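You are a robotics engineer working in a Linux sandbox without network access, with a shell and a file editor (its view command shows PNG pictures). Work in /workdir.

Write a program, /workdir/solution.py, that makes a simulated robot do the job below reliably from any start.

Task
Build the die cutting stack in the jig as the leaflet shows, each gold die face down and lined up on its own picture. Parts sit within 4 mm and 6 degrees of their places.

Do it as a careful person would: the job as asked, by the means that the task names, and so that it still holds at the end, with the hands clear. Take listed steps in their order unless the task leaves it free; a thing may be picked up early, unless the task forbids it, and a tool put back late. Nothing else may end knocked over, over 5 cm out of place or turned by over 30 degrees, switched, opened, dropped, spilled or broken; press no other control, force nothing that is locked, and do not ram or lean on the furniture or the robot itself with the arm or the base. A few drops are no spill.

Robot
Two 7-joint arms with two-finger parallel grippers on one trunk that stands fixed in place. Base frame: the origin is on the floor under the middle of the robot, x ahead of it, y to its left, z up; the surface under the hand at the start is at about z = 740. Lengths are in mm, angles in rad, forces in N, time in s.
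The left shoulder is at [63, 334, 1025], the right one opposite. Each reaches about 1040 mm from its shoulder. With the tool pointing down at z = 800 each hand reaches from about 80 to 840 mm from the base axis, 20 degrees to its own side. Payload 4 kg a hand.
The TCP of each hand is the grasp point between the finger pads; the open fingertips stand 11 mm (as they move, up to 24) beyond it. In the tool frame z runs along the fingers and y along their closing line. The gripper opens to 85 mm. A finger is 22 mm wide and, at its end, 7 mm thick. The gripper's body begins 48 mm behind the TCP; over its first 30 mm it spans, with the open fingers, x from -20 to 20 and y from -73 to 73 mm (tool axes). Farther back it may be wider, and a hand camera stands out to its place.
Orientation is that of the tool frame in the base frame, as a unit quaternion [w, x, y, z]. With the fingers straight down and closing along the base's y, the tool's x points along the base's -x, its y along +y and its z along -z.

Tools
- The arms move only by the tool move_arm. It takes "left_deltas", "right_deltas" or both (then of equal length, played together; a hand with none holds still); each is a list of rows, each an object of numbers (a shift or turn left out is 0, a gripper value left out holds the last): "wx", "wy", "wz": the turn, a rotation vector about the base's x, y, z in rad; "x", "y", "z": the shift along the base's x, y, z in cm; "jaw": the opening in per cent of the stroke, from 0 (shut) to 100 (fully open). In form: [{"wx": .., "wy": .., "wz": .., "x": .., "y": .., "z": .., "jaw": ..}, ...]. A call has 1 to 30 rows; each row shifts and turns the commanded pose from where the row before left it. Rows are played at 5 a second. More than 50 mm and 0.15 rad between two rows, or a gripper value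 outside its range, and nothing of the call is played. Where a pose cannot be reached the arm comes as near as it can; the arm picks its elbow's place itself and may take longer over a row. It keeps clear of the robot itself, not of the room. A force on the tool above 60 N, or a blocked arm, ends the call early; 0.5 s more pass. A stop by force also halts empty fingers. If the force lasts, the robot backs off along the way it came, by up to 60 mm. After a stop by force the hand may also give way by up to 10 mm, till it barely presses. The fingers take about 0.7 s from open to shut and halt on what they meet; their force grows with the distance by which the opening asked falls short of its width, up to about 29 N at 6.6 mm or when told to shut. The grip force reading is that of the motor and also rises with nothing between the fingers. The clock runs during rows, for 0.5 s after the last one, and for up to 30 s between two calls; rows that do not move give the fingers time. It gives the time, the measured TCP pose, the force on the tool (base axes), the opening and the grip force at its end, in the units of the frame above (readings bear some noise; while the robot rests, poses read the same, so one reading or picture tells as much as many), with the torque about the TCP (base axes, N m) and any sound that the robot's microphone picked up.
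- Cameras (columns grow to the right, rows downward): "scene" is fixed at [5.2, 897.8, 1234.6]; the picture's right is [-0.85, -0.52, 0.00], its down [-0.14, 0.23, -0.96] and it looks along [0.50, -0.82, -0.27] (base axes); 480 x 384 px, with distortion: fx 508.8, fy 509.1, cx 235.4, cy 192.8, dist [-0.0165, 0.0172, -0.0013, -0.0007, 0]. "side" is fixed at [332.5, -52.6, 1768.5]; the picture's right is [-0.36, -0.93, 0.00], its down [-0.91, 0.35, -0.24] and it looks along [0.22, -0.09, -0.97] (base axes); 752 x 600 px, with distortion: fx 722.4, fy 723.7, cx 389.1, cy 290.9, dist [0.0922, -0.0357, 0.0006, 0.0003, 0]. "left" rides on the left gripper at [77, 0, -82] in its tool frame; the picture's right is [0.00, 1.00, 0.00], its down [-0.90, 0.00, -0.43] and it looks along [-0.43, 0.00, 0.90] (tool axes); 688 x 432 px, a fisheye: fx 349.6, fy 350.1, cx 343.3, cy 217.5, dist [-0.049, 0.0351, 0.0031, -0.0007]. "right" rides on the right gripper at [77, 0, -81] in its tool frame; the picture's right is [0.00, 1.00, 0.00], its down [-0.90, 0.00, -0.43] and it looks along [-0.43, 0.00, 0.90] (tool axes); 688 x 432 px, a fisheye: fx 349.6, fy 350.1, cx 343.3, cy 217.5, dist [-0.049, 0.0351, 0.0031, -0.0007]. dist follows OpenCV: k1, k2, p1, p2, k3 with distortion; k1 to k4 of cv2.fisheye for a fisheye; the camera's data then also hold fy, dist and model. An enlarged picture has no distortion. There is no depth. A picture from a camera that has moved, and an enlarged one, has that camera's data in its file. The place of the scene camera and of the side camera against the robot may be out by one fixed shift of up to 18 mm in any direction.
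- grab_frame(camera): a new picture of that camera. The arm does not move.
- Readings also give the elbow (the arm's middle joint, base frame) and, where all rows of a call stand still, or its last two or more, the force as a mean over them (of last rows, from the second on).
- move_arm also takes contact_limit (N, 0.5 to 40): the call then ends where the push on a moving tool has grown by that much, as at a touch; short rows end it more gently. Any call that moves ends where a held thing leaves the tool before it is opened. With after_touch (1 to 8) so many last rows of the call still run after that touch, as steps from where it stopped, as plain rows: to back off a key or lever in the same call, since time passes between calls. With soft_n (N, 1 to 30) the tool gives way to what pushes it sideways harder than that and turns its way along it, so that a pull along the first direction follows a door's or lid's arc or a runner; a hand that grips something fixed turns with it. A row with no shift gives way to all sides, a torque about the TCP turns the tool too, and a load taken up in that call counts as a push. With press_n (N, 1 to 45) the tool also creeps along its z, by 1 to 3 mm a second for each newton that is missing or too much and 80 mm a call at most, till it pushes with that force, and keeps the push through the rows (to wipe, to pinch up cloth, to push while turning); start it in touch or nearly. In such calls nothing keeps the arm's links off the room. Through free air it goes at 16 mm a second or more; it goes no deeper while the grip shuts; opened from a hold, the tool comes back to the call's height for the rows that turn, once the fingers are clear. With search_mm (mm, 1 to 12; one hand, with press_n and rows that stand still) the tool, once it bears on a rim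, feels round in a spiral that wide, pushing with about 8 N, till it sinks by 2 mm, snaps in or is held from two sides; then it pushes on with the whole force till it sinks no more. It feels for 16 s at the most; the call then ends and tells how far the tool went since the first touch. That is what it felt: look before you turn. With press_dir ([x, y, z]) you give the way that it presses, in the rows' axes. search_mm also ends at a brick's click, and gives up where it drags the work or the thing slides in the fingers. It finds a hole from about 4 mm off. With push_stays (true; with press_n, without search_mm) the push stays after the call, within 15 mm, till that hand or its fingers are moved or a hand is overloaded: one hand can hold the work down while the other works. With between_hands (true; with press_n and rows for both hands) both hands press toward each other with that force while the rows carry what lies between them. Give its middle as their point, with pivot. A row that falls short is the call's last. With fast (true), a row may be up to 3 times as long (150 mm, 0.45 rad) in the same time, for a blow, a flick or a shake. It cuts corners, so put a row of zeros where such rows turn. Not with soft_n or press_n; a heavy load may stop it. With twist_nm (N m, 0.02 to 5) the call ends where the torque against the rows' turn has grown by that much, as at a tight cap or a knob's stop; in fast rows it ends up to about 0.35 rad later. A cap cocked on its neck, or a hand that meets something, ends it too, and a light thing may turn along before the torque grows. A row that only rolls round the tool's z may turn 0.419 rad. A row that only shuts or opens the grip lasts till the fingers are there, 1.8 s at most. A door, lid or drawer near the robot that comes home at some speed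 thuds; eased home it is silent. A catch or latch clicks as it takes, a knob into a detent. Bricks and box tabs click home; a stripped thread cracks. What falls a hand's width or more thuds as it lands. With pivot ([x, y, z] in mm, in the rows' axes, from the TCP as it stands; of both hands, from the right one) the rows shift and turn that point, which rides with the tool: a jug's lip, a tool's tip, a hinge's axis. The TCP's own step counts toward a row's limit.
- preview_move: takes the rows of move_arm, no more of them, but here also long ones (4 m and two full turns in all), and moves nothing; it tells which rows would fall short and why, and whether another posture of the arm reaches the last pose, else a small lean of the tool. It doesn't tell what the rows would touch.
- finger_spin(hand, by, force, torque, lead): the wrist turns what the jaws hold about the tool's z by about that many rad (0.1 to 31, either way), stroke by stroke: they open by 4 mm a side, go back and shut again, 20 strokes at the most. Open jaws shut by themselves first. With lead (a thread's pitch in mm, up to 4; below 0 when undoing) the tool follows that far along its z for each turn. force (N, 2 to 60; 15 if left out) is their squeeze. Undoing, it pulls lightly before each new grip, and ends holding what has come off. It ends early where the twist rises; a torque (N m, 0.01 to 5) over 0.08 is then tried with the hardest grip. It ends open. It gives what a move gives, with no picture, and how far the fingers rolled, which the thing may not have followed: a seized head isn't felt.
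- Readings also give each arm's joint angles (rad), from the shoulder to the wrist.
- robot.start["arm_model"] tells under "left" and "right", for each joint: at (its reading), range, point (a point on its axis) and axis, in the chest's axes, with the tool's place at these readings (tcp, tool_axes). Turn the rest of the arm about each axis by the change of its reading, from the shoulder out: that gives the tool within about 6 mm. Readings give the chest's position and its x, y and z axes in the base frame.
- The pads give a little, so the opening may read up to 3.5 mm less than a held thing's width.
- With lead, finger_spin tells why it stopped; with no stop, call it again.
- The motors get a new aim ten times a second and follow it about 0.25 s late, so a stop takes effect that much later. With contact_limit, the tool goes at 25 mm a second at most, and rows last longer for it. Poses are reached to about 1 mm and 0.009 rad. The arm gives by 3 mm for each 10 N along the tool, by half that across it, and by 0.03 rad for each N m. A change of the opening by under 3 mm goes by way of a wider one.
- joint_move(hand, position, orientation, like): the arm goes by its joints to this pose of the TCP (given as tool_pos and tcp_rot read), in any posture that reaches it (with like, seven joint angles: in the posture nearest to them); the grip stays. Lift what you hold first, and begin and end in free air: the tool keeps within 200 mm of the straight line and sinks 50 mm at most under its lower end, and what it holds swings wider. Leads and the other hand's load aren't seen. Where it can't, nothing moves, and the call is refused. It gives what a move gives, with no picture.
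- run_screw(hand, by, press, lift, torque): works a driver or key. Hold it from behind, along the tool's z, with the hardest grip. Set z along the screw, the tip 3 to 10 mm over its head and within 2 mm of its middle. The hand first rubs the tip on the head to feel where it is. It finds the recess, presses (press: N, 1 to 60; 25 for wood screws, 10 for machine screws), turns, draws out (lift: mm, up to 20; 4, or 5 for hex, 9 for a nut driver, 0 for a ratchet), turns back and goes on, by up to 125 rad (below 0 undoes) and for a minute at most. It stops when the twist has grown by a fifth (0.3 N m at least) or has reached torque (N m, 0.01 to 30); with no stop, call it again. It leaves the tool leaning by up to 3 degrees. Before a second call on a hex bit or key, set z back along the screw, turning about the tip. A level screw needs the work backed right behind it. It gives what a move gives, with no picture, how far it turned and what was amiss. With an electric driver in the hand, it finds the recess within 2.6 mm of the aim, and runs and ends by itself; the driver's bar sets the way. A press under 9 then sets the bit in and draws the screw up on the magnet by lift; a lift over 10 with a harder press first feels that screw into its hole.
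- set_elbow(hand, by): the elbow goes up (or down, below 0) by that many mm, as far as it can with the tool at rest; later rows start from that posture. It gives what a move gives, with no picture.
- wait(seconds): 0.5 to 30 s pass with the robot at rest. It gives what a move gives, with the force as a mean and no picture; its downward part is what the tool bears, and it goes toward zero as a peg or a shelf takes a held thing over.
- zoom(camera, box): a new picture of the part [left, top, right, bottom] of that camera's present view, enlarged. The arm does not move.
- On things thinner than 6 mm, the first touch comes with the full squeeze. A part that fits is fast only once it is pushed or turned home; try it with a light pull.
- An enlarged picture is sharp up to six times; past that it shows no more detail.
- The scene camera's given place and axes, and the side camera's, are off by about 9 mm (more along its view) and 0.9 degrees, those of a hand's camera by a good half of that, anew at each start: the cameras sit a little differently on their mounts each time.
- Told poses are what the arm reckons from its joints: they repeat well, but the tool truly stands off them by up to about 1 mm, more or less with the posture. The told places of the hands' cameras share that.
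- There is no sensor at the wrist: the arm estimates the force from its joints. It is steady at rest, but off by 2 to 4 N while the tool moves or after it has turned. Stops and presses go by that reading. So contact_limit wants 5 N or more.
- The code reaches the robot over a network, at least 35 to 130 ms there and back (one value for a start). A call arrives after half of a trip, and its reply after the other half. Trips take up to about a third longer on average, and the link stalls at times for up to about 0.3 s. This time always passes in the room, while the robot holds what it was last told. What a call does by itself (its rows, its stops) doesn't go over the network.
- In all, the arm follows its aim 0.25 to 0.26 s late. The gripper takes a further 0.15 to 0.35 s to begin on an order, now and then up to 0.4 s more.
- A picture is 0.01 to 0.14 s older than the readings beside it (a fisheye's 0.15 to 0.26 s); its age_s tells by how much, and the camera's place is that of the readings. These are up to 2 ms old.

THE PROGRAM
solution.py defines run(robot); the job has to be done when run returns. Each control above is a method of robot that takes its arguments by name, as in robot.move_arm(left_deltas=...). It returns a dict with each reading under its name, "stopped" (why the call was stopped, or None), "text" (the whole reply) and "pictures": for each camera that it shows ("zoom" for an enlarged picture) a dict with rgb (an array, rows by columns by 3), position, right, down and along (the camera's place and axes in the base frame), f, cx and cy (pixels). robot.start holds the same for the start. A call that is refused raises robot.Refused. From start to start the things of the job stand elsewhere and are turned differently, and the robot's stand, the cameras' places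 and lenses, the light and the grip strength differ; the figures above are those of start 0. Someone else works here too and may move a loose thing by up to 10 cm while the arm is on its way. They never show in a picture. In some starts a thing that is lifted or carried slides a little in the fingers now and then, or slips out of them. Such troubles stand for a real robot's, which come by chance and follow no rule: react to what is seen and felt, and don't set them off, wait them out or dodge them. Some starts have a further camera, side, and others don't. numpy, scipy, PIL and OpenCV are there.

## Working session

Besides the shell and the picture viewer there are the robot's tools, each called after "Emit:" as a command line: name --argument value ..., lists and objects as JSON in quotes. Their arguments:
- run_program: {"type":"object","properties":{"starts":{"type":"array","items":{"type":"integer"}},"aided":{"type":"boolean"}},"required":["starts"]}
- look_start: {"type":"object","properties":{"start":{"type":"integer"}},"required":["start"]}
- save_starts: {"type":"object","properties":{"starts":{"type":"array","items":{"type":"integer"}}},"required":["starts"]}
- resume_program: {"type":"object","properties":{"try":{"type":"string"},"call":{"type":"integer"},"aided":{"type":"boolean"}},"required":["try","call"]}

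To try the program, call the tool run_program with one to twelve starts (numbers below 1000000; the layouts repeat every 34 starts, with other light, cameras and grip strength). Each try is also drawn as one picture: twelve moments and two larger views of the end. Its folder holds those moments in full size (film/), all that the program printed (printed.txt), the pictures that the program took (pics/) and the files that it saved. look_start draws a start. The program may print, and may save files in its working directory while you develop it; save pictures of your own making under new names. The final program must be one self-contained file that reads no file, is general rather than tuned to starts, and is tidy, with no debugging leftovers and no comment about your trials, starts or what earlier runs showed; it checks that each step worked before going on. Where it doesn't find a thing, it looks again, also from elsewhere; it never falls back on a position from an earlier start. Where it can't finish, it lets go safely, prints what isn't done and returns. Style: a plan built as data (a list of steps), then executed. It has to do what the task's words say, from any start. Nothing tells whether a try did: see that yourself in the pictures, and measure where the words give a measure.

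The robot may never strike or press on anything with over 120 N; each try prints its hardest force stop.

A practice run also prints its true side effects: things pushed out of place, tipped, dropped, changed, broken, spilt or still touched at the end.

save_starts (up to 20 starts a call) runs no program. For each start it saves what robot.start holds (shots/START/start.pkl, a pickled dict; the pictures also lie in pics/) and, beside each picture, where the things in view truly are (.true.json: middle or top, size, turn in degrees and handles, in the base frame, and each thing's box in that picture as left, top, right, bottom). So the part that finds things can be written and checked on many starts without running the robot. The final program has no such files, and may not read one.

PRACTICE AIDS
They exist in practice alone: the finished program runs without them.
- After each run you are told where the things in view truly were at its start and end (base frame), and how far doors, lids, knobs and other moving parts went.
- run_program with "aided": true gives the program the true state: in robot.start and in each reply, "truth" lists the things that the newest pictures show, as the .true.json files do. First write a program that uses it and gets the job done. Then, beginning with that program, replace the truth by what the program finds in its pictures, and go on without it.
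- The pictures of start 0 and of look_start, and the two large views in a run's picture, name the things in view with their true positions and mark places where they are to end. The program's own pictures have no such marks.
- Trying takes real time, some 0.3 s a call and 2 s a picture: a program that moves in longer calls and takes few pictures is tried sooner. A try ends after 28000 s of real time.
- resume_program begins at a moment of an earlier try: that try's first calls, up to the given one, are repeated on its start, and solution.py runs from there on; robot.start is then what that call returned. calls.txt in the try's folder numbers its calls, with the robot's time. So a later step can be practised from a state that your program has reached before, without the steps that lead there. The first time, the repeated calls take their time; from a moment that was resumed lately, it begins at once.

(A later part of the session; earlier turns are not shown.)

Emit:
run_program --starts '[333,367,344,353,356,364,366,373,362,365]'

```text
start 333: the program ran to its end; ended at 654 s after 362 calls; force stops 0; side effects: none; picture: runs/046_start333/film.png
truly, at the start (base frame, mm): green cutting plate middle [693.0, 76.0, 827.0], turned -58.0 degrees; garden topper sheet middle [719.0, 33.0, 826.0], turned -58.0 degrees; wild rose die middle [601.0, -510.0, 776.0], turned -56.0 degrees; butterfly die middle [733.0, -342.0, 776.0], turned -131.0 degrees; tulip die middle [590.0, -439.0, 776.0], turned -56.0 degrees; heart die middle [676.0, -495.0, 776.0], turned -108.0 degrees; teacup die middle [579.0, -367.0, 776.0], turned -46.0 degrees; bow die middle [666.0, -425.0, 776.0], turned -96.0 degrees; bluebird die middle [757.0, -485.0, 776.0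], turned -61.0 degrees; oak leaf die middle [654.0, -355.0, 776.0], turned -76.0 degrees; gift tag die middle [746.0, -413.0, 776.0], turned -91.0 degrees; milky shim middle [667.0, 119.0, 827.0], turned -58.0 degrees; green cutting plate middle [641.0, 161.0, 827.0], turned -58.0 degrees; die board middle [668.0, -426.0, 758.0], turned -81.0 degrees; plate rack middle [681.0, 95.0, 759.0], turned -58.0 degrees
truly, at the end (base frame, mm): green cutting plate middle [683.0, -159.0, 792.0], turned -90.0 degrees; garden topper sheet middle [684.0, -160.0, 793.0], turned -90.0 degrees; wild rose die middle [732.0, -111.0, 794.0], turned -90.0 degrees; butterfly die middle [732.0, -158.0, 794.0], turned -110.0 degrees; tulip die middle [730.0, -207.0, 794.0], turned -76.0 degrees; heart die middle [683.0, -110.0, 794.0], turned -105.0 degrees; teacup die middle [683.0, -161.0, 794.0], turned -91.0 degrees; bow die middle [684.0, -208.0, 794.0], turned -80.0 degrees; bluebird die middle [636.0, -112.0, 794.0], turned -89.0 degrees; oak leaf die middle [635.0, -159.0, 794.0], turned -126.0 degrees; gift tag die middle [637.0, -205.0, 794.0], turned -66.0 degrees; milky shim middle [683.0, -159.0, 795.0], turned -90.0 degrees; green cutting plate middle [683.0, -159.0, 797.0], turned -90.0 degrees; die board middle [668.0, -426.0, 758.0], turned -81.0 degrees
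The stack is built.

start 367: the program ran to its end; ended at 639 s after 346 calls; force stops 0; side effects: none; picture: runs/046_start367/film.png
truly, at the start (base frame, mm): green cutting plate middle [693.0, 76.0, 827.0], turned -58.0 degrees; garden topper sheet middle [719.0, 33.0, 826.0], turned -58.0 degrees; wild rose die middle [602.0, -510.0, 776.0], turned -56.0 degrees; butterfly die middle [733.0, -341.0, 776.0], turned -131.0 degrees; tulip die middle [590.0, -439.0, 776.0], turned -56.0 degrees; heart die middle [676.0, -495.0, 776.0], turned -108.0 degrees; teacup die middle [579.0, -367.0, 776.0], turned -46.0 degrees; bow die middle [667.0, -425.0, 776.0], turned -96.0 degrees; bluebird die middle [757.0, -485.0, 776.0], turned -61.0 degrees; oak leaf die middle [654.0, -355.0, 776.0], turned -76.0 degrees; gift tag die middle [747.0, -413.0, 776.0], turned -91.0 degrees; milky shim middle [667.0, 119.0, 827.0], turned -58.0 degrees; green cutting plate middle [641.0, 161.0, 827.0], turned -58.0 degrees; die board middle [668.0, -426.0, 758.0], turned -81.0 degrees; plate rack middle [681.0, 95.0, 759.0], turned -58.0 degrees
truly, at the end (base frame, mm): green cutting plate middle [683.0, -159.0, 792.0], turned -90.0 degrees; garden topper sheet middle [684.0, -160.0, 793.0], turned -90.0 degrees; wild rose die middle [730.0, -112.0, 794.0], turned -90.0 degrees; butterfly die middle [732.0, -158.0, 794.0], turned -109.0 degrees; tulip die middle [730.0, -208.0, 794.0], turned -74.0 degrees; heart die middle [682.0, -111.0, 794.0], turned -103.0 degrees; teacup die middle [683.0, -160.0, 794.0], turned -89.0 degrees; bow die middle [684.0, -208.0, 794.0], turned -79.0 degrees; bluebird die middle [636.0, -113.0, 794.0], turned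 -90.0 degrees; oak leaf die middle [634.0, -158.0, 794.0], turned -126.0 degrees; gift tag die middle [639.0, -206.0, 794.0], turned -65.0 degrees; milky shim middle [684.0, -159.0, 795.0], turned -90.0 degrees; green cutting plate middle [683.0, -159.0, 797.0], turned -90.0 degrees; die board middle [668.0, -426.0, 758.0], turned -81.0 degrees
The stack is built.

start 344: the program ran to its end; ended at 704 s after 408 calls; force stops 0; side effects: none; picture: runs/046_start344/film.png
truly, at the start (base frame, mm): green cutting plate middle [696.0, 66.0, 827.0], turned -111.0 degrees; garden topper sheet middle [678.0, 19.0, 826.0], turned -111.0 degrees; wild rose die middle [551.0, -517.0, 776.0], turned -69.0 degrees; butterfly die middle [718.0, -383.0, 776.0], turned -144.0 degrees; tulip die middle [557.0, -445.0, 776.0], turned -69.0 degrees; heart die middle [627.0, -520.0, 776.0], turned -121.0 degrees; teacup die middle [562.0, -374.0, 776.0], turned -59.0 degrees; bow die middle [634.0, -450.0, 776.0], turned -109.0 degrees; bluebird die middle [709.0, -528.0, 776.0], turned -74.0 degrees; oak leaf die middle [638.0, -378.0, 776.0], turned -89.0 degrees; gift tag die middle [714.0, -456.0, 776.0], turned -104.0 degrees; milky shim middle [714.0, 112.0, 827.0], turned -111.0 degrees; green cutting plate middle [732.0, 159.0, 827.0], turned -111.0 degrees; die board middle [635.0, -450.0, 758.0], turned -94.0 degrees; plate rack middle [704.0, 87.0, 759.0], turned -111.0 degrees
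truly, at the end (base frame, mm): green cutting plate middle [733.0, -209.0, 792.0], turned -90.0 degrees; garden topper sheet middle [735.0, -209.0, 793.0], turned -90.0 degrees; wild rose die middle [782.0, -162.0, 794.0], turned -90.0 degrees; butterfly die middle [781.0, -206.0, 794.0], turned -111.0 degrees; tulip die middle [783.0, -256.0, 794.0], turned -77.0 degrees; heart die middle [733.0, -159.0, 794.0], turned -104.0 degrees; teacup die middle [734.0, -209.0, 794.0], turned -90.0 degrees; bow die middle [734.0, -258.0, 794.0], turned -79.0 degrees; bluebird die middle [687.0, -162.0, 794.0], turned -88.0 degrees; oak leaf die middle [687.0, -208.0, 794.0], turned -125.0 degrees; gift tag die middle [688.0, -254.0, 794.0], turned -63.0 degrees; milky shim middle [681.0, 50.0, 778.0], turned 69.0 degrees; green cutting plate middle [732.0, 160.0, 827.0], turned -111.0 degrees; die board middle [635.0, -450.0, 758.0], turned -94.0 degrees
Trying to lay the shim: stopped in row 6 (left hand): the held thing left the tool; the co
Trying to lay the shim: the milky shim is neither in the rack nor in the jig
Trying to lay the shim: the milky shim is neither in the rack nor in the jig
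Trying to lay the shim: the milky shim is neither in the rack nor in the jig
Trying to lay the shim: the milky shim is neither in the rack nor in the jig
Not done: lay the shim; seat the shim; lay the top plate; seat the top plate; check the fi

start 353: the program ran to its end; ended at 719 s after 385 calls; force stops 0; side effects: none; picture: runs/046_start353/film.png
truly, at the start (base frame, mm): green cutting plate middle [648.0, 39.0, 827.0], turned -81.0 degrees; garden topper sheet middle [656.0, -10.0, 826.0], turned -81.0 degrees; wild rose die middle [575.0, -534.0, 776.0], turned -60.0 degrees; butterfly die middle [720.0, -377.0, 776.0], turned -135.0 degrees; tulip die middle [569.0, -462.0, 776.0], turned -60.0 degrees; heart die middle [650.0, -526.0, 776.0], turned -112.0 degrees; teacup die middle [564.0, -390.0, 776.0], turned -50.0 degrees; bow die middle [646.0, -455.0, 776.0], turned -100.0 degrees; bluebird die middle [732.0, -522.0, 776.0], turned -65.0 degrees; oak leaf die middle [640.0, -384.0, 776.0], turned -80.0 degrees; gift tag die middle [727.0, -450.0, 776.0], turned -95.0 degrees; milky shim middle [640.0, 88.0, 827.0], turned -81.0 degrees; green cutting plate middle [631.0, 138.0, 827.0], turned -81.0 degrees; plate rack middle [644.0, 61.0, 759.0], turned -81.0 degrees; die board middle [648.0, -456.0, 758.0], turned -85.0 degrees
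truly, at the end (base frame, mm): green cutting plate middle [684.0, -159.0, 792.0], turned -90.0 degrees; garden topper sheet middle [683.0, -161.0, 793.0], turned -90.0 degrees; wild rose die middle [729.0, -113.0, 794.0], turned -90.0 degrees; butterfly die middle [731.0, -158.0, 794.0], turned -110.0 degrees; tulip die middle [730.0, -209.0, 794.0], turned -74.0 degrees; heart die middle [681.0, -112.0, 794.0], turned -103.0 degrees; teacup die middle [682.0, -161.0, 794.0], turned -90.0 degrees; bow die middle [683.0, -208.0, 794.0], turned -78.0 degrees; bluebird die middle [634.0, -114.0, 794.0], turned -89.0 degrees; oak leaf die middle [634.0, -159.0, 794.0], turned -126.0 degrees; gift tag die middle [637.0, -208.0, 794.0], turned -65.0 degrees; milky shim middle [683.0, -159.0, 795.0], turned -90.0 degrees; green cutting plate middle [683.0, -159.0, 797.0], turned -90.0 degrees; die board middle [648.0, -456.0, 758.0], turned -85.0 degrees
The stack is built.

start 356: the program ran to its end; ended at 642 s after 347 calls; force stops 0; side effects: none; picture: runs/046_start356/film.png
truly, at the start (base frame, mm): green cutting plate middle [672.0, 140.0, 827.0], turned -103.0 degrees; garden topper sheet middle [661.0, 91.0, 826.0], turned -103.0 degrees; wild rose die middle [575.0, -434.0, 776.0], turned -67.0 degrees; butterfly die middle [736.0, -295.0, 776.0], turned -142.0 degrees; tulip die middle [577.0, -362.0, 776.0], turned -67.0 degrees; heart die middle [650.0, -434.0, 776.0], turned -119.0 degrees; teacup die middle [580.0, -290.0, 776.0], turned -57.0 degrees; bow die middle [655.0, -364.0, 776.0], turned -107.0 degrees; bluebird die middle [732.0, -440.0, 776.0], turned -72.0 degrees; oak leaf die middle [656.0, -293.0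, 776.0], turned -87.0 degrees; gift tag die middle [735.0, -367.0, 776.0], turned -102.0 degrees; milky shim middle [683.0, 189.0, 827.0], turned -103.0 degrees; green cutting plate middle [694.0, 238.0, 827.0], turned -103.0 degrees; plate rack middle [677.0, 162.0, 759.0], turned -103.0 degrees; die board middle [656.0, -364.0, 758.0], turned -92.0 degrees
truly, at the end (base frame, mm): green cutting plate middle [683.0, -59.0, 792.0], turned -90.0 degrees; garden topper sheet middle [683.0, -60.0, 793.0], turned -90.0 degrees; wild rose die middle [730.0, -12.0, 794.0], turned -90.0 degrees; butterfly die middle [732.0, -58.0, 794.0], turned -109.0 degrees; tulip die middle [731.0, -107.0, 794.0], turned -75.0 degrees; heart die middle [681.0, -11.0, 794.0], turned -102.0 degrees; teacup die middle [682.0, -60.0, 794.0], turned -89.0 degrees; bow die middle [683.0, -108.0, 794.0], turned -79.0 degrees; bluebird die middle [634.0, -13.0, 794.0], turned -88.0 degrees; oak leaf die middle [634.0, -58.0, 794.0], turned -125.0 degrees; gift tag die middle [637.0, -106.0, 794.0], turned -65.0 degrees; milky shim middle [683.0, -59.0, 795.0], turned -90.0 degrees; green cutting plate middle [683.0, -59.0, 797.0], turned -90.0 degrees; die board middle [656.0, -364.0, 758.0], turned -92.0 degrees
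The stack is built.

start 364: the program ran to its end; ended at 630 s after 337 calls; force stops 0; side effects: none; picture: runs/046_start364/film.png
truly, at the start (base frame, mm): green cutting plate middle [689.0, 139.0, 827.0], turned -123.0 degrees; garden topper sheet middle [661.0, 98.0, 826.0], turned -123.0 degrees; wild rose die middle [580.0, -462.0, 776.0], turned -79.0 degrees; butterfly die middle [768.0, -361.0, 776.0], turned -154.0 degrees; tulip die middle [598.0, -392.0, 776.0], turned -79.0 degrees; heart die middle [654.0, -479.0, 776.0], turned -131.0 degrees; teacup die middle [617.0, -323.0, 776.0], turned -69.0 degrees; bow die middle [673.0, -411.0, 776.0], turned -119.0 degrees; bluebird die middle [732.0, -502.0, 776.0], turned -84.0 degrees; oak leaf die middle [690.0, -342.0, 776.0], turned -99.0 degrees; gift tag die middle [751.0, -432.0, 776.0], turned -114.0 degrees; milky shim middle [716.0, 181.0, 827.0], turned -123.0 degrees; green cutting plate middle [744.0, 223.0, 827.0], turned -123.0 degrees; die board middle [675.0, -412.0, 758.0], turned -104.0 degrees; plate rack middle [701.0, 158.0, 759.0], turned -123.0 degrees
truly, at the end (base frame, mm): green cutting plate middle [734.0, -109.0, 792.0], turned -90.0 degrees; garden topper sheet middle [733.0, -110.0, 793.0], turned -90.0 degrees; wild rose die middle [782.0, -61.0, 794.0], turned -90.0 degrees; butterfly die middle [780.0, -109.0, 794.0], turned -109.0 degrees; tulip die middle [780.0, -158.0, 794.0], turned -75.0 degrees; heart die middle [731.0, -61.0, 794.0], turned -102.0 degrees; teacup die middle [734.0, -111.0, 794.0], turned -90.0 degrees; bow die middle [733.0, -158.0, 794.0], turned -80.0 degrees; bluebird die middle [685.0, -62.0, 794.0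], turned -88.0 degrees; oak leaf die middle [685.0, -108.0, 794.0], turned -127.0 degrees; gift tag die middle [686.0, -156.0, 794.0], turned -63.0 degrees; milky shim middle [734.0, -109.0, 795.0], turned -90.0 degrees; green cutting plate middle [733.0, -110.0, 797.0], turned -90.0 degrees; die board middle [675.0, -412.0, 758.0], turned -104.0 degrees
The stack is built.

start 366: the program ran to its end; ended at 646 s after 352 calls; force stops 0; side effects: none; picture: runs/046_start366/film.png
truly, at the start (base frame, mm): green cutting plate middle [598.0, 62.0, 827.0], turned -60.0 degrees; garden topper sheet middle [623.0, 18.0, 826.0], turned -60.0 degrees; wild rose die middle [520.0, -566.0, 776.0], turned -53.0 degrees; butterfly die middle [643.0, -391.0, 776.0], turned -128.0 degrees; tulip die middle [505.0, -496.0, 776.0], turned -53.0 degrees; heart die middle [593.0, -548.0, 776.0], turned -105.0 degrees; teacup die middle [490.0, -425.0, 776.0], turned -43.0 degrees; bow die middle [580.0, -479.0, 776.0], turned -93.0 degrees; bluebird die middle [674.0, -533.0, 776.0], turned -58.0 degrees; oak leaf die middle [565.0, -409.0, 776.0], turned -73.0 degrees; gift tag die middle [659.0, -462.0, 776.0], turned -88.0 degrees; milky shim middle [572.0, 105.0, 827.0], turned -60.0 degrees; green cutting plate middle [547.0, 148.0, 827.0], turned -60.0 degrees; plate rack middle [586.0, 81.0, 759.0], turned -60.0 degrees; die board middle [582.0, -479.0, 758.0], turned -78.0 degrees
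truly, at the end (base frame, mm): green cutting plate middle [633.0, -160.0, 792.0], turned -90.0 degrees; garden topper sheet middle [634.0, -160.0, 793.0], turned -90.0 degrees; wild rose die middle [681.0, -112.0, 794.0], turned -91.0 degrees; butterfly die middle [681.0, -156.0, 794.0], turned -110.0 degrees; tulip die middle [682.0, -206.0, 794.0], turned -75.0 degrees; heart die middle [632.0, -111.0, 794.0], turned -101.0 degrees; teacup die middle [633.0, -161.0, 794.0], turned -90.0 degrees; bow die middle [634.0, -208.0, 794.0], turned -80.0 degrees; bluebird die middle [586.0, -112.0, 794.0], turned -91.0 degrees; oak leaf die middle [586.0, -157.0, 794.0], turned -127.0 degrees; gift tag die middle [587.0, -205.0, 794.0], turned -65.0 degrees; milky shim middle [634.0, -159.0, 795.0], turned -90.0 degrees; green cutting plate middle [633.0, -159.0, 797.0], turned -90.0 degrees; die board middle [582.0, -479.0, 758.0], turned -78.0 degrees
The stack is built.

start 373: the program ran to its end; ended at 649 s after 359 calls; force stops 0; side effects: none; picture: runs/046_start373/film.png
truly, at the start (base frame, mm): green cutting plate middle [656.0, 189.0, 827.0], turned -93.0 degrees; garden topper sheet middle [653.0, 139.0, 826.0], turned -93.0 degrees; wild rose die middle [602.0, -361.0, 776.0], turned -63.0 degrees; butterfly die middle [753.0, -210.0, 776.0], turned -138.0 degrees; tulip die middle [599.0, -289.0, 776.0], turned -63.0 degrees; heart die middle [677.0, -356.0, 776.0], turned -115.0 degrees; teacup die middle [597.0, -217.0, 776.0], turned -53.0 degrees; bow die middle [677.0, -285.0, 776.0], turned -103.0 degrees; bluebird die middle [760.0, -355.0, 776.0], turned -68.0 degrees; oak leaf die middle [673.0, -214.0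, 776.0], turned -83.0 degrees; gift tag die middle [758.0, -283.0, 776.0], turned -98.0 degrees; milky shim middle [659.0, 239.0, 827.0], turned -93.0 degrees; green cutting plate middle [661.0, 289.0, 827.0], turned -93.0 degrees; die board middle [678.0, -286.0, 758.0], turned -88.0 degrees; plate rack middle [657.0, 211.0, 759.0], turned -93.0 degrees
truly, at the end (base frame, mm): green cutting plate middle [683.0, -10.0, 792.0], turned -90.0 degrees; garden topper sheet middle [683.0, -10.0, 793.0], turned -90.0 degrees; wild rose die middle [731.0, 39.0, 794.0], turned -90.0 degrees; butterfly die middle [731.0, -7.0, 794.0], turned -110.0 degrees; tulip die middle [731.0, -57.0, 794.0], turned -74.0 degrees; heart die middle [681.0, 39.0, 794.0], turned -103.0 degrees; teacup die middle [682.0, -10.0, 794.0], turned -90.0 degrees; bow die middle [684.0, -59.0, 794.0], turned -79.0 degrees; bluebird die middle [635.0, 38.0, 794.0], turned -88.0 degrees; oak leaf die middle [635.0, -8.0, 794.0], turned -127.0 degrees; gift tag die middle [637.0, -57.0, 794.0], turned -65.0 degrees; milky shim middle [682.0, -9.0, 795.0], turned -90.0 degrees; green cutting plate middle [683.0, -9.0, 797.0], turned -90.0 degrees; ink cube middle [598.0, -610.0, 750.0], turned -100.0 degrees
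The stack is built.

start 362: the program ran to its end; ended at 658 s after 372 calls; force stops 0; side effects: none; picture: runs/046_start362/film.png
truly, at the start (base frame, mm): green cutting plate middle [599.0, 152.0, 827.0], turned -94.0 degrees; garden topper sheet middle [596.0, 102.0, 826.0], turned -94.0 degrees; wild rose die middle [410.0, -422.0, 776.0], turned -81.0 degrees; butterfly die middle [601.0, -327.0, 776.0], turned -156.0 degrees; tulip die middle [430.0, -353.0, 776.0], turned -81.0 degrees; heart die middle [483.0, -441.0, 776.0], turned -133.0 degrees; teacup die middle [451.0, -284.0, 776.0], turned -71.0 degrees; bow die middle [505.0, -374.0, 776.0], turned -121.0 degrees; bluebird die middle [561.0, -467.0, 776.0], turned -86.0 degrees; oak leaf die middle [524.0, -305.0, 776.0], turned -101.0 degrees; gift tag die middle [582.0, -397.0, 776.0], turned -116.0 degrees; milky shim middle [603.0, 202.0, 827.0], turned -94.0 degrees; green cutting plate middle [606.0, 252.0, 827.0], turned -94.0 degrees; plate rack middle [601.0, 175.0, 759.0], turned -94.0 degrees; die board middle [506.0, -375.0, 758.0], turned -106.0 degrees
truly, at the end (base frame, mm): green cutting plate middle [583.0, -59.0, 792.0], turned -90.0 degrees; garden topper sheet middle [583.0, -60.0, 793.0], turned -90.0 degrees; wild rose die middle [631.0, -12.0, 794.0], turned -90.0 degrees; butterfly die middle [630.0, -59.0, 794.0], turned -109.0 degrees; tulip die middle [630.0, -107.0, 794.0], turned -75.0 degrees; heart die middle [582.0, -11.0, 794.0], turned -102.0 degrees; teacup die middle [584.0, -60.0, 794.0], turned -91.0 degrees; bow die middle [583.0, -109.0, 794.0], turned -80.0 degrees; bluebird die middle [534.0, -12.0, 794.0], turned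 -88.0 degrees; oak leaf die middle [534.0, -58.0, 794.0], turned -126.0 degrees; gift tag die middle [536.0, -107.0, 794.0], turned -64.0 degrees; milky shim middle [582.0, -59.0, 795.0], turned -90.0 degrees; green cutting plate middle [583.0, -59.0, 797.0], turned -90.0 degrees; die board middle [506.0, -375.0, 758.0], turned -106.0 degrees; ink cube middle [498.0, -660.0, 750.0], turned -100.0 degrees
The stack is built.

start 365: the program ran to its end; ended at 665 s after 365 calls; force stops 0; side effects: none; picture: runs/046_start365/film.png
truly, at the start (base frame, mm): green cutting plate middle [611.0, 272.0, 827.0], turned -60.0 degrees; garden topper sheet middle [636.0, 228.0, 826.0], turned -60.0 degrees; wild rose die middle [523.0, -322.0, 776.0], turned -68.0 degrees; butterfly die middle [687.0, -185.0, 776.0], turned -143.0 degrees; tulip die middle [527.0, -250.0, 776.0], turned -68.0 degrees; heart die middle [599.0, -324.0, 776.0], turned -120.0 degrees; teacup die middle [531.0, -178.0, 776.0], turned -58.0 degrees; bow die middle [604.0, -253.0, 776.0], turned -108.0 degrees; bluebird die middle [681.0, -330.0, 776.0], turned -73.0 degrees; oak leaf die middle [607.0, -182.0, 776.0], turned -88.0 degrees; gift tag die middle [685.0, -258.0, 776.0], turned -103.0 degrees; milky shim middle [586.0, 315.0, 827.0], turned -60.0 degrees; green cutting plate middle [561.0, 359.0, 827.0], turned -60.0 degrees; plate rack middle [600.0, 291.0, 759.0], turned -60.0 degrees; die board middle [606.0, -254.0, 758.0], turned -93.0 degrees
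truly, at the end (base frame, mm): green cutting plate middle [584.0, -9.0, 792.0], turned -90.0 degrees; garden topper sheet middle [583.0, -10.0, 793.0], turned -90.0 degrees; wild rose die middle [632.0, 38.0, 794.0], turned -90.0 degrees; butterfly die middle [631.0, -9.0, 794.0], turned -111.0 degrees; tulip die middle [630.0, -58.0, 794.0], turned -75.0 degrees; heart die middle [582.0, 39.0, 794.0], turned -103.0 degrees; teacup die middle [583.0, -11.0, 794.0], turned -90.0 degrees; bow die middle [583.0, -58.0, 794.0], turned -80.0 degrees; bluebird die middle [535.0, 37.0, 794.0], turned -89.0 degrees; oak leaf die middle [536.0, -7.0, 794.0], turned -123.0 degrees; gift tag die middle [536.0, -56.0, 794.0], turned -65.0 degrees; milky shim middle [583.0, -9.0, 795.0], turned -90.0 degrees; green cutting plate middle [584.0, -9.0, 797.0], turned -90.0 degrees; ink cube middle [498.0, -610.0, 750.0], turned -100.0 degrees; plate rack middle [599.0, 293.0, 759.0], turned -60.0 degrees; sequin tin middle [608.0, -605.0, 751.0], turned -90.0 degrees
The stack is built.
```

```bash
cd /workdir && cat runs/046_start344/log.txt | tail -60 && cat runs/046_start344/printed.txt | tail -20 && tail -30 runs/046_start344/calls.txt
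```

```text
STEP 348 lay the shim 600.4 50.82
  352 standing milky shim [ -2.25 372.13  37.3 ] [1.   0.93 1.   1.   0.8  0.67] False
  352 standing milky shim [-44.5  388.1   37.37] [0.82 0.74 0.   0.37 0.   0.03] False
  352 standing milky shim [ 40.98 355.56  37.4 ] [0.82 0.76 0.   0.   0.43 0.  ] False
  352 standing milky shim [-73.61 399.22  37.44] [0.79 0.65 0.07 0.03 0.   0.  ] False
  352 standing milky shim [ 97.6  291.41  37.42] [0.01 0.24 0.   0.   0.   0.73] False
  352 standing milky shim [-146.18  124.05   37.38] [0.03 0.62 0.03 0.07 0.07 0.  ] False
  352 standing milky shim [-161.74   82.32   37.45] [0.05 0.55 0.   0.   0.04 0.  ] False
  352 standing milky shim [ 75.08 342.7   37.45] [0.65 0.61 0.   0.03 0.   0.  ] False
  356 standing milky shim [ -0.32 371.07  37.27] [0.94 0.92 1.   1.   0.87 0.9 ] False
  356 standing milky shim [-32.78 383.02  37.38] [0.86 0.79 0.   0.   0.1  0.  ] False
  356 standing milky shim [-66.31 395.77  37.39] [0.76 0.65 0.   0.   0.   0.03] False
  356 standing milky shim [ 78.79 278.31  37.4 ] [0.   0.14 0.   0.73 0.13 0.63] False
  356 standing milky shim [-135.97  234.48   37.5 ] [0.31 0.51 0.6  0.23 0.   0.  ] False
  356 standing milky shim [ 34.62 357.26  37.4 ] [0.82 0.78 0.   0.03 0.17 0.03] False
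  356 standing milky shim [-188.2   178.2    37.55] [0.39 0.1  0.   0.3  0.   0.12] False
  356 standing milky shim [-168.87  219.05   37.51] [0.54 0.07 0.   0.03 0.   0.43] False
  360 standing milky shim [ -2.78 371.36  37.33] [1.   0.96 1.   1.   1.   0.37] False
  360 standing milky shim [ 45.63 352.85  37.47] [0.81 0.75 0.   0.   1.   0.  ] False
  360 standing milky shim [-40.83 384.96  37.51] [0.83 0.81 1.   0.07 0.   0.03] False
  360 standing milky shim [-128.88   99.29   37.51] [0.   0.62 0.03 0.1  0.03 0.  ] False
  360 standing milky shim [-116.83  129.6    37.48] [0.   0.58 0.07 0.33 0.   0.  ] False
  360 standing milky shim [-78.22 400.29  37.59] [0.77 0.62 1.   0.03 0.   0.03] False
  360 standing milky shim [ 13.89 161.41  37.51] [0.26 0.69 0.33 0.2  0.   0.03] False
  360 standing milky shim [-32.12 179.53  37.57] [0.22 0.75 0.47 0.   0.   0.1 ] False
  364 laid milky shim [-1.26  0.24 -2.24  0.06 -0.13  0.13] 0.99 False
  367 laid milky shim [-1.63 -0.1  -2.31  0.56 -0.08  0.1 ] 0.94 False
  370 laid milky shim [-2.14  1.36 -1.94 -0.83 -0.75  0.45] 0.99 False
PRINT Trying to lay the shim: the milky shim is neither in the rack nor in the jig
STEP 378 lay the shim 652.4 60.23
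  382 standing milky shim [ -2.65 371.93  37.31] [1.   0.94 1.   1.   0.8  0.53] False
  382 standing milky shim [-44.01 387.56  37.31] [0.83 0.79 0.   0.4  0.04 0.  ] False
  382 standing milky shim [ 33.08 358.24  37.35] [0.86 0.81 0.   0.03 0.   0.  ] False
  382 standing milky shim [-82.24 402.06  37.31] [0.78 0.61 0.   0.03 0.   0.03] False
  382 standing milky shim [ 96.14 298.77  37.36] [0.   0.57 0.   0.03 0.   0.17] False
  382 standing milky shim [-147.26  121.29   37.37] [0.01 0.61 0.03 0.1  0.03 0.  ] False
  382 standing milky shim [ 66.96 345.44  37.46] [0.68 0.64 0.   0.03 0.   0.  ] False
  382 standing milky shim [-162.16   83.32   37.41] [0.04 0.53 0.   0.   0.   0.  ] False
  386 standing milky shim [ -0.26 370.93  37.33] [0.96 0.9  1.   1.   0.97 0.93] False
  386 standing milky shim [-33.92 383.43  37.42] [0.86 0.75 0.   0.   0.03 0.03] False
  386 standing milky shim [ 34.6  357.1   37.44] [0.83 0.76 0.   0.   0.23 0.  ] False
  386 standing milky shim [-74.   398.92  37.51] [0.71 0.62 0.   0.03 0.   0.03] False
  386 standing milky shim [-135.81  233.33   37.52] [0.37 0.56 0.47 0.27 0.08 0.  ] False
  386 standing milky shim [ 76.08 277.45  37.34] [0.01 0.49 0.   0.67 0.   0.47] False
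  386 standing milky shim [-186.72  180.83   37.58] [0.4  0.1  0.   0.27 0.   0.09] False
  386 standing milky shim [-165.75  228.39   37.39] [0.34 0.06 0.07 0.7  0.   0.47] False
  390 standing milky shim [ -3.07 371.12  37.35] [1.   0.9  1.   0.97 0.97 0.2 ] False
  390 standing milky shim [ 49.75 351.23  37.42] [0.78 0.71 0.   0.   1.   0.13] False
  390 standing milky shim [-36.16 383.3   37.46] [0.86 0.82 1.   0.   0.   0.07] False
  390 standing milky shim [-129.46   97.99   37.51] [0.   0.67 0.   0.03 0.   0.  ] False
  390 standing milky shim [-117.36  128.66   37.47] [0.   0.61 0.   0.27 0.   0.  ] False
  390 standing milky shim [  1.44 166.28  37.53] [0.25 0.72 0.33 0.07 0.   0.1 ] False
  390 standing milky shim [-76.75 399.71  37.54] [0.77 0.61 1.   0.03 0.   0.  ] False
  390 standing milky shim [88.47 75.58 37.53] [0.31 0.1  0.63 0.03 0.14 0.  ] False
  394 laid milky shim [-1.28 -0.35 -2.77  0.21 -0.3   0.09] 0.97 False
  397 laid milky shim [-1.6   0.16 -2.67  0.16 -0.14  0.1 ] 0.99 False
  400 laid milky shim [-2.15  1.61 -1.83 -0.67 -0.87  0.51] 0.99 False
PRINT Trying to lay the shim: the milky shim is neither in the rack nor in the jig
PRINT Not done: lay the shim; seat the shim; lay the top plate; seat the top plate; check the finished stack
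END 408
Trying to lay the shim: stopped in row 6 (left hand): the held thing left the tool; the co
Trying to lay the shim: the milky shim is neither in the rack nor in the jig
Trying to lay the shim: the milky shim is neither in the rack nor in the jig
Trying to lay the shim: the milky shim is neither in the rack nor in the jig
Trying to lay the shim: the milky shim is neither in the rack nor in the jig
Not done: lay the shim; seat the shim; lay the top plate; seat the top plate; check the fi
379 656.6 s move_arm
380 660.3 s move_arm
381 660.4 s zoom
382 660.5 s zoom
383 664.1 s move_arm
384 665.6 s move_arm
385 665.7 s zoom
386 665.7 s zoom
387 670.1 s move_arm
388 671.9 s move_arm
389 671.9 s zoom
390 672.0 s zoom
391 676.1 s move_arm
392 678.4 s move_arm
393 678.5 s zoom
394 678.5 s zoom
395 680.8 s move_arm
396 680.9 s zoom
397 680.9 s zoom
398 683.4 s move_arm
399 683.5 s zoom
400 683.5 s zoom
401 685.4 s move_arm
402 686.5 s move_arm
403 687.7 s move_arm
404 693.6 s joint_move
405 694.7 s move_arm
406 695.9 s move_arm
407 697.0 s move_arm
408 704.3 s joint_move
```

```bash
cd /workdir && ls src && wc -l src/*
```

```text
00_head.py
10_parts.py
11_dies.py
12_robot.py
20_geometry.py
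30_pictures.py
35_search.py
40_jig.py
42_dies.py
44_flat.py
50_hand.py
60_job.py
62_laying.py
64_setting.py
70_plan.py
   15 src/00_head.py
   28 src/10_parts.py
   64 src/11_dies.py
   13 src/12_robot.py
   80 src/20_geometry.py
  150 src/30_pictures.py
   85 src/35_search.py
   91 src/40_jig.py
   51 src/42_dies.py
   69 src/44_flat.py
  229 src/50_hand.py
   63 src/60_job.py
  234 src/62_laying.py
  162 src/64_setting.py
   44 src/70_plan.py
 1378 total
```

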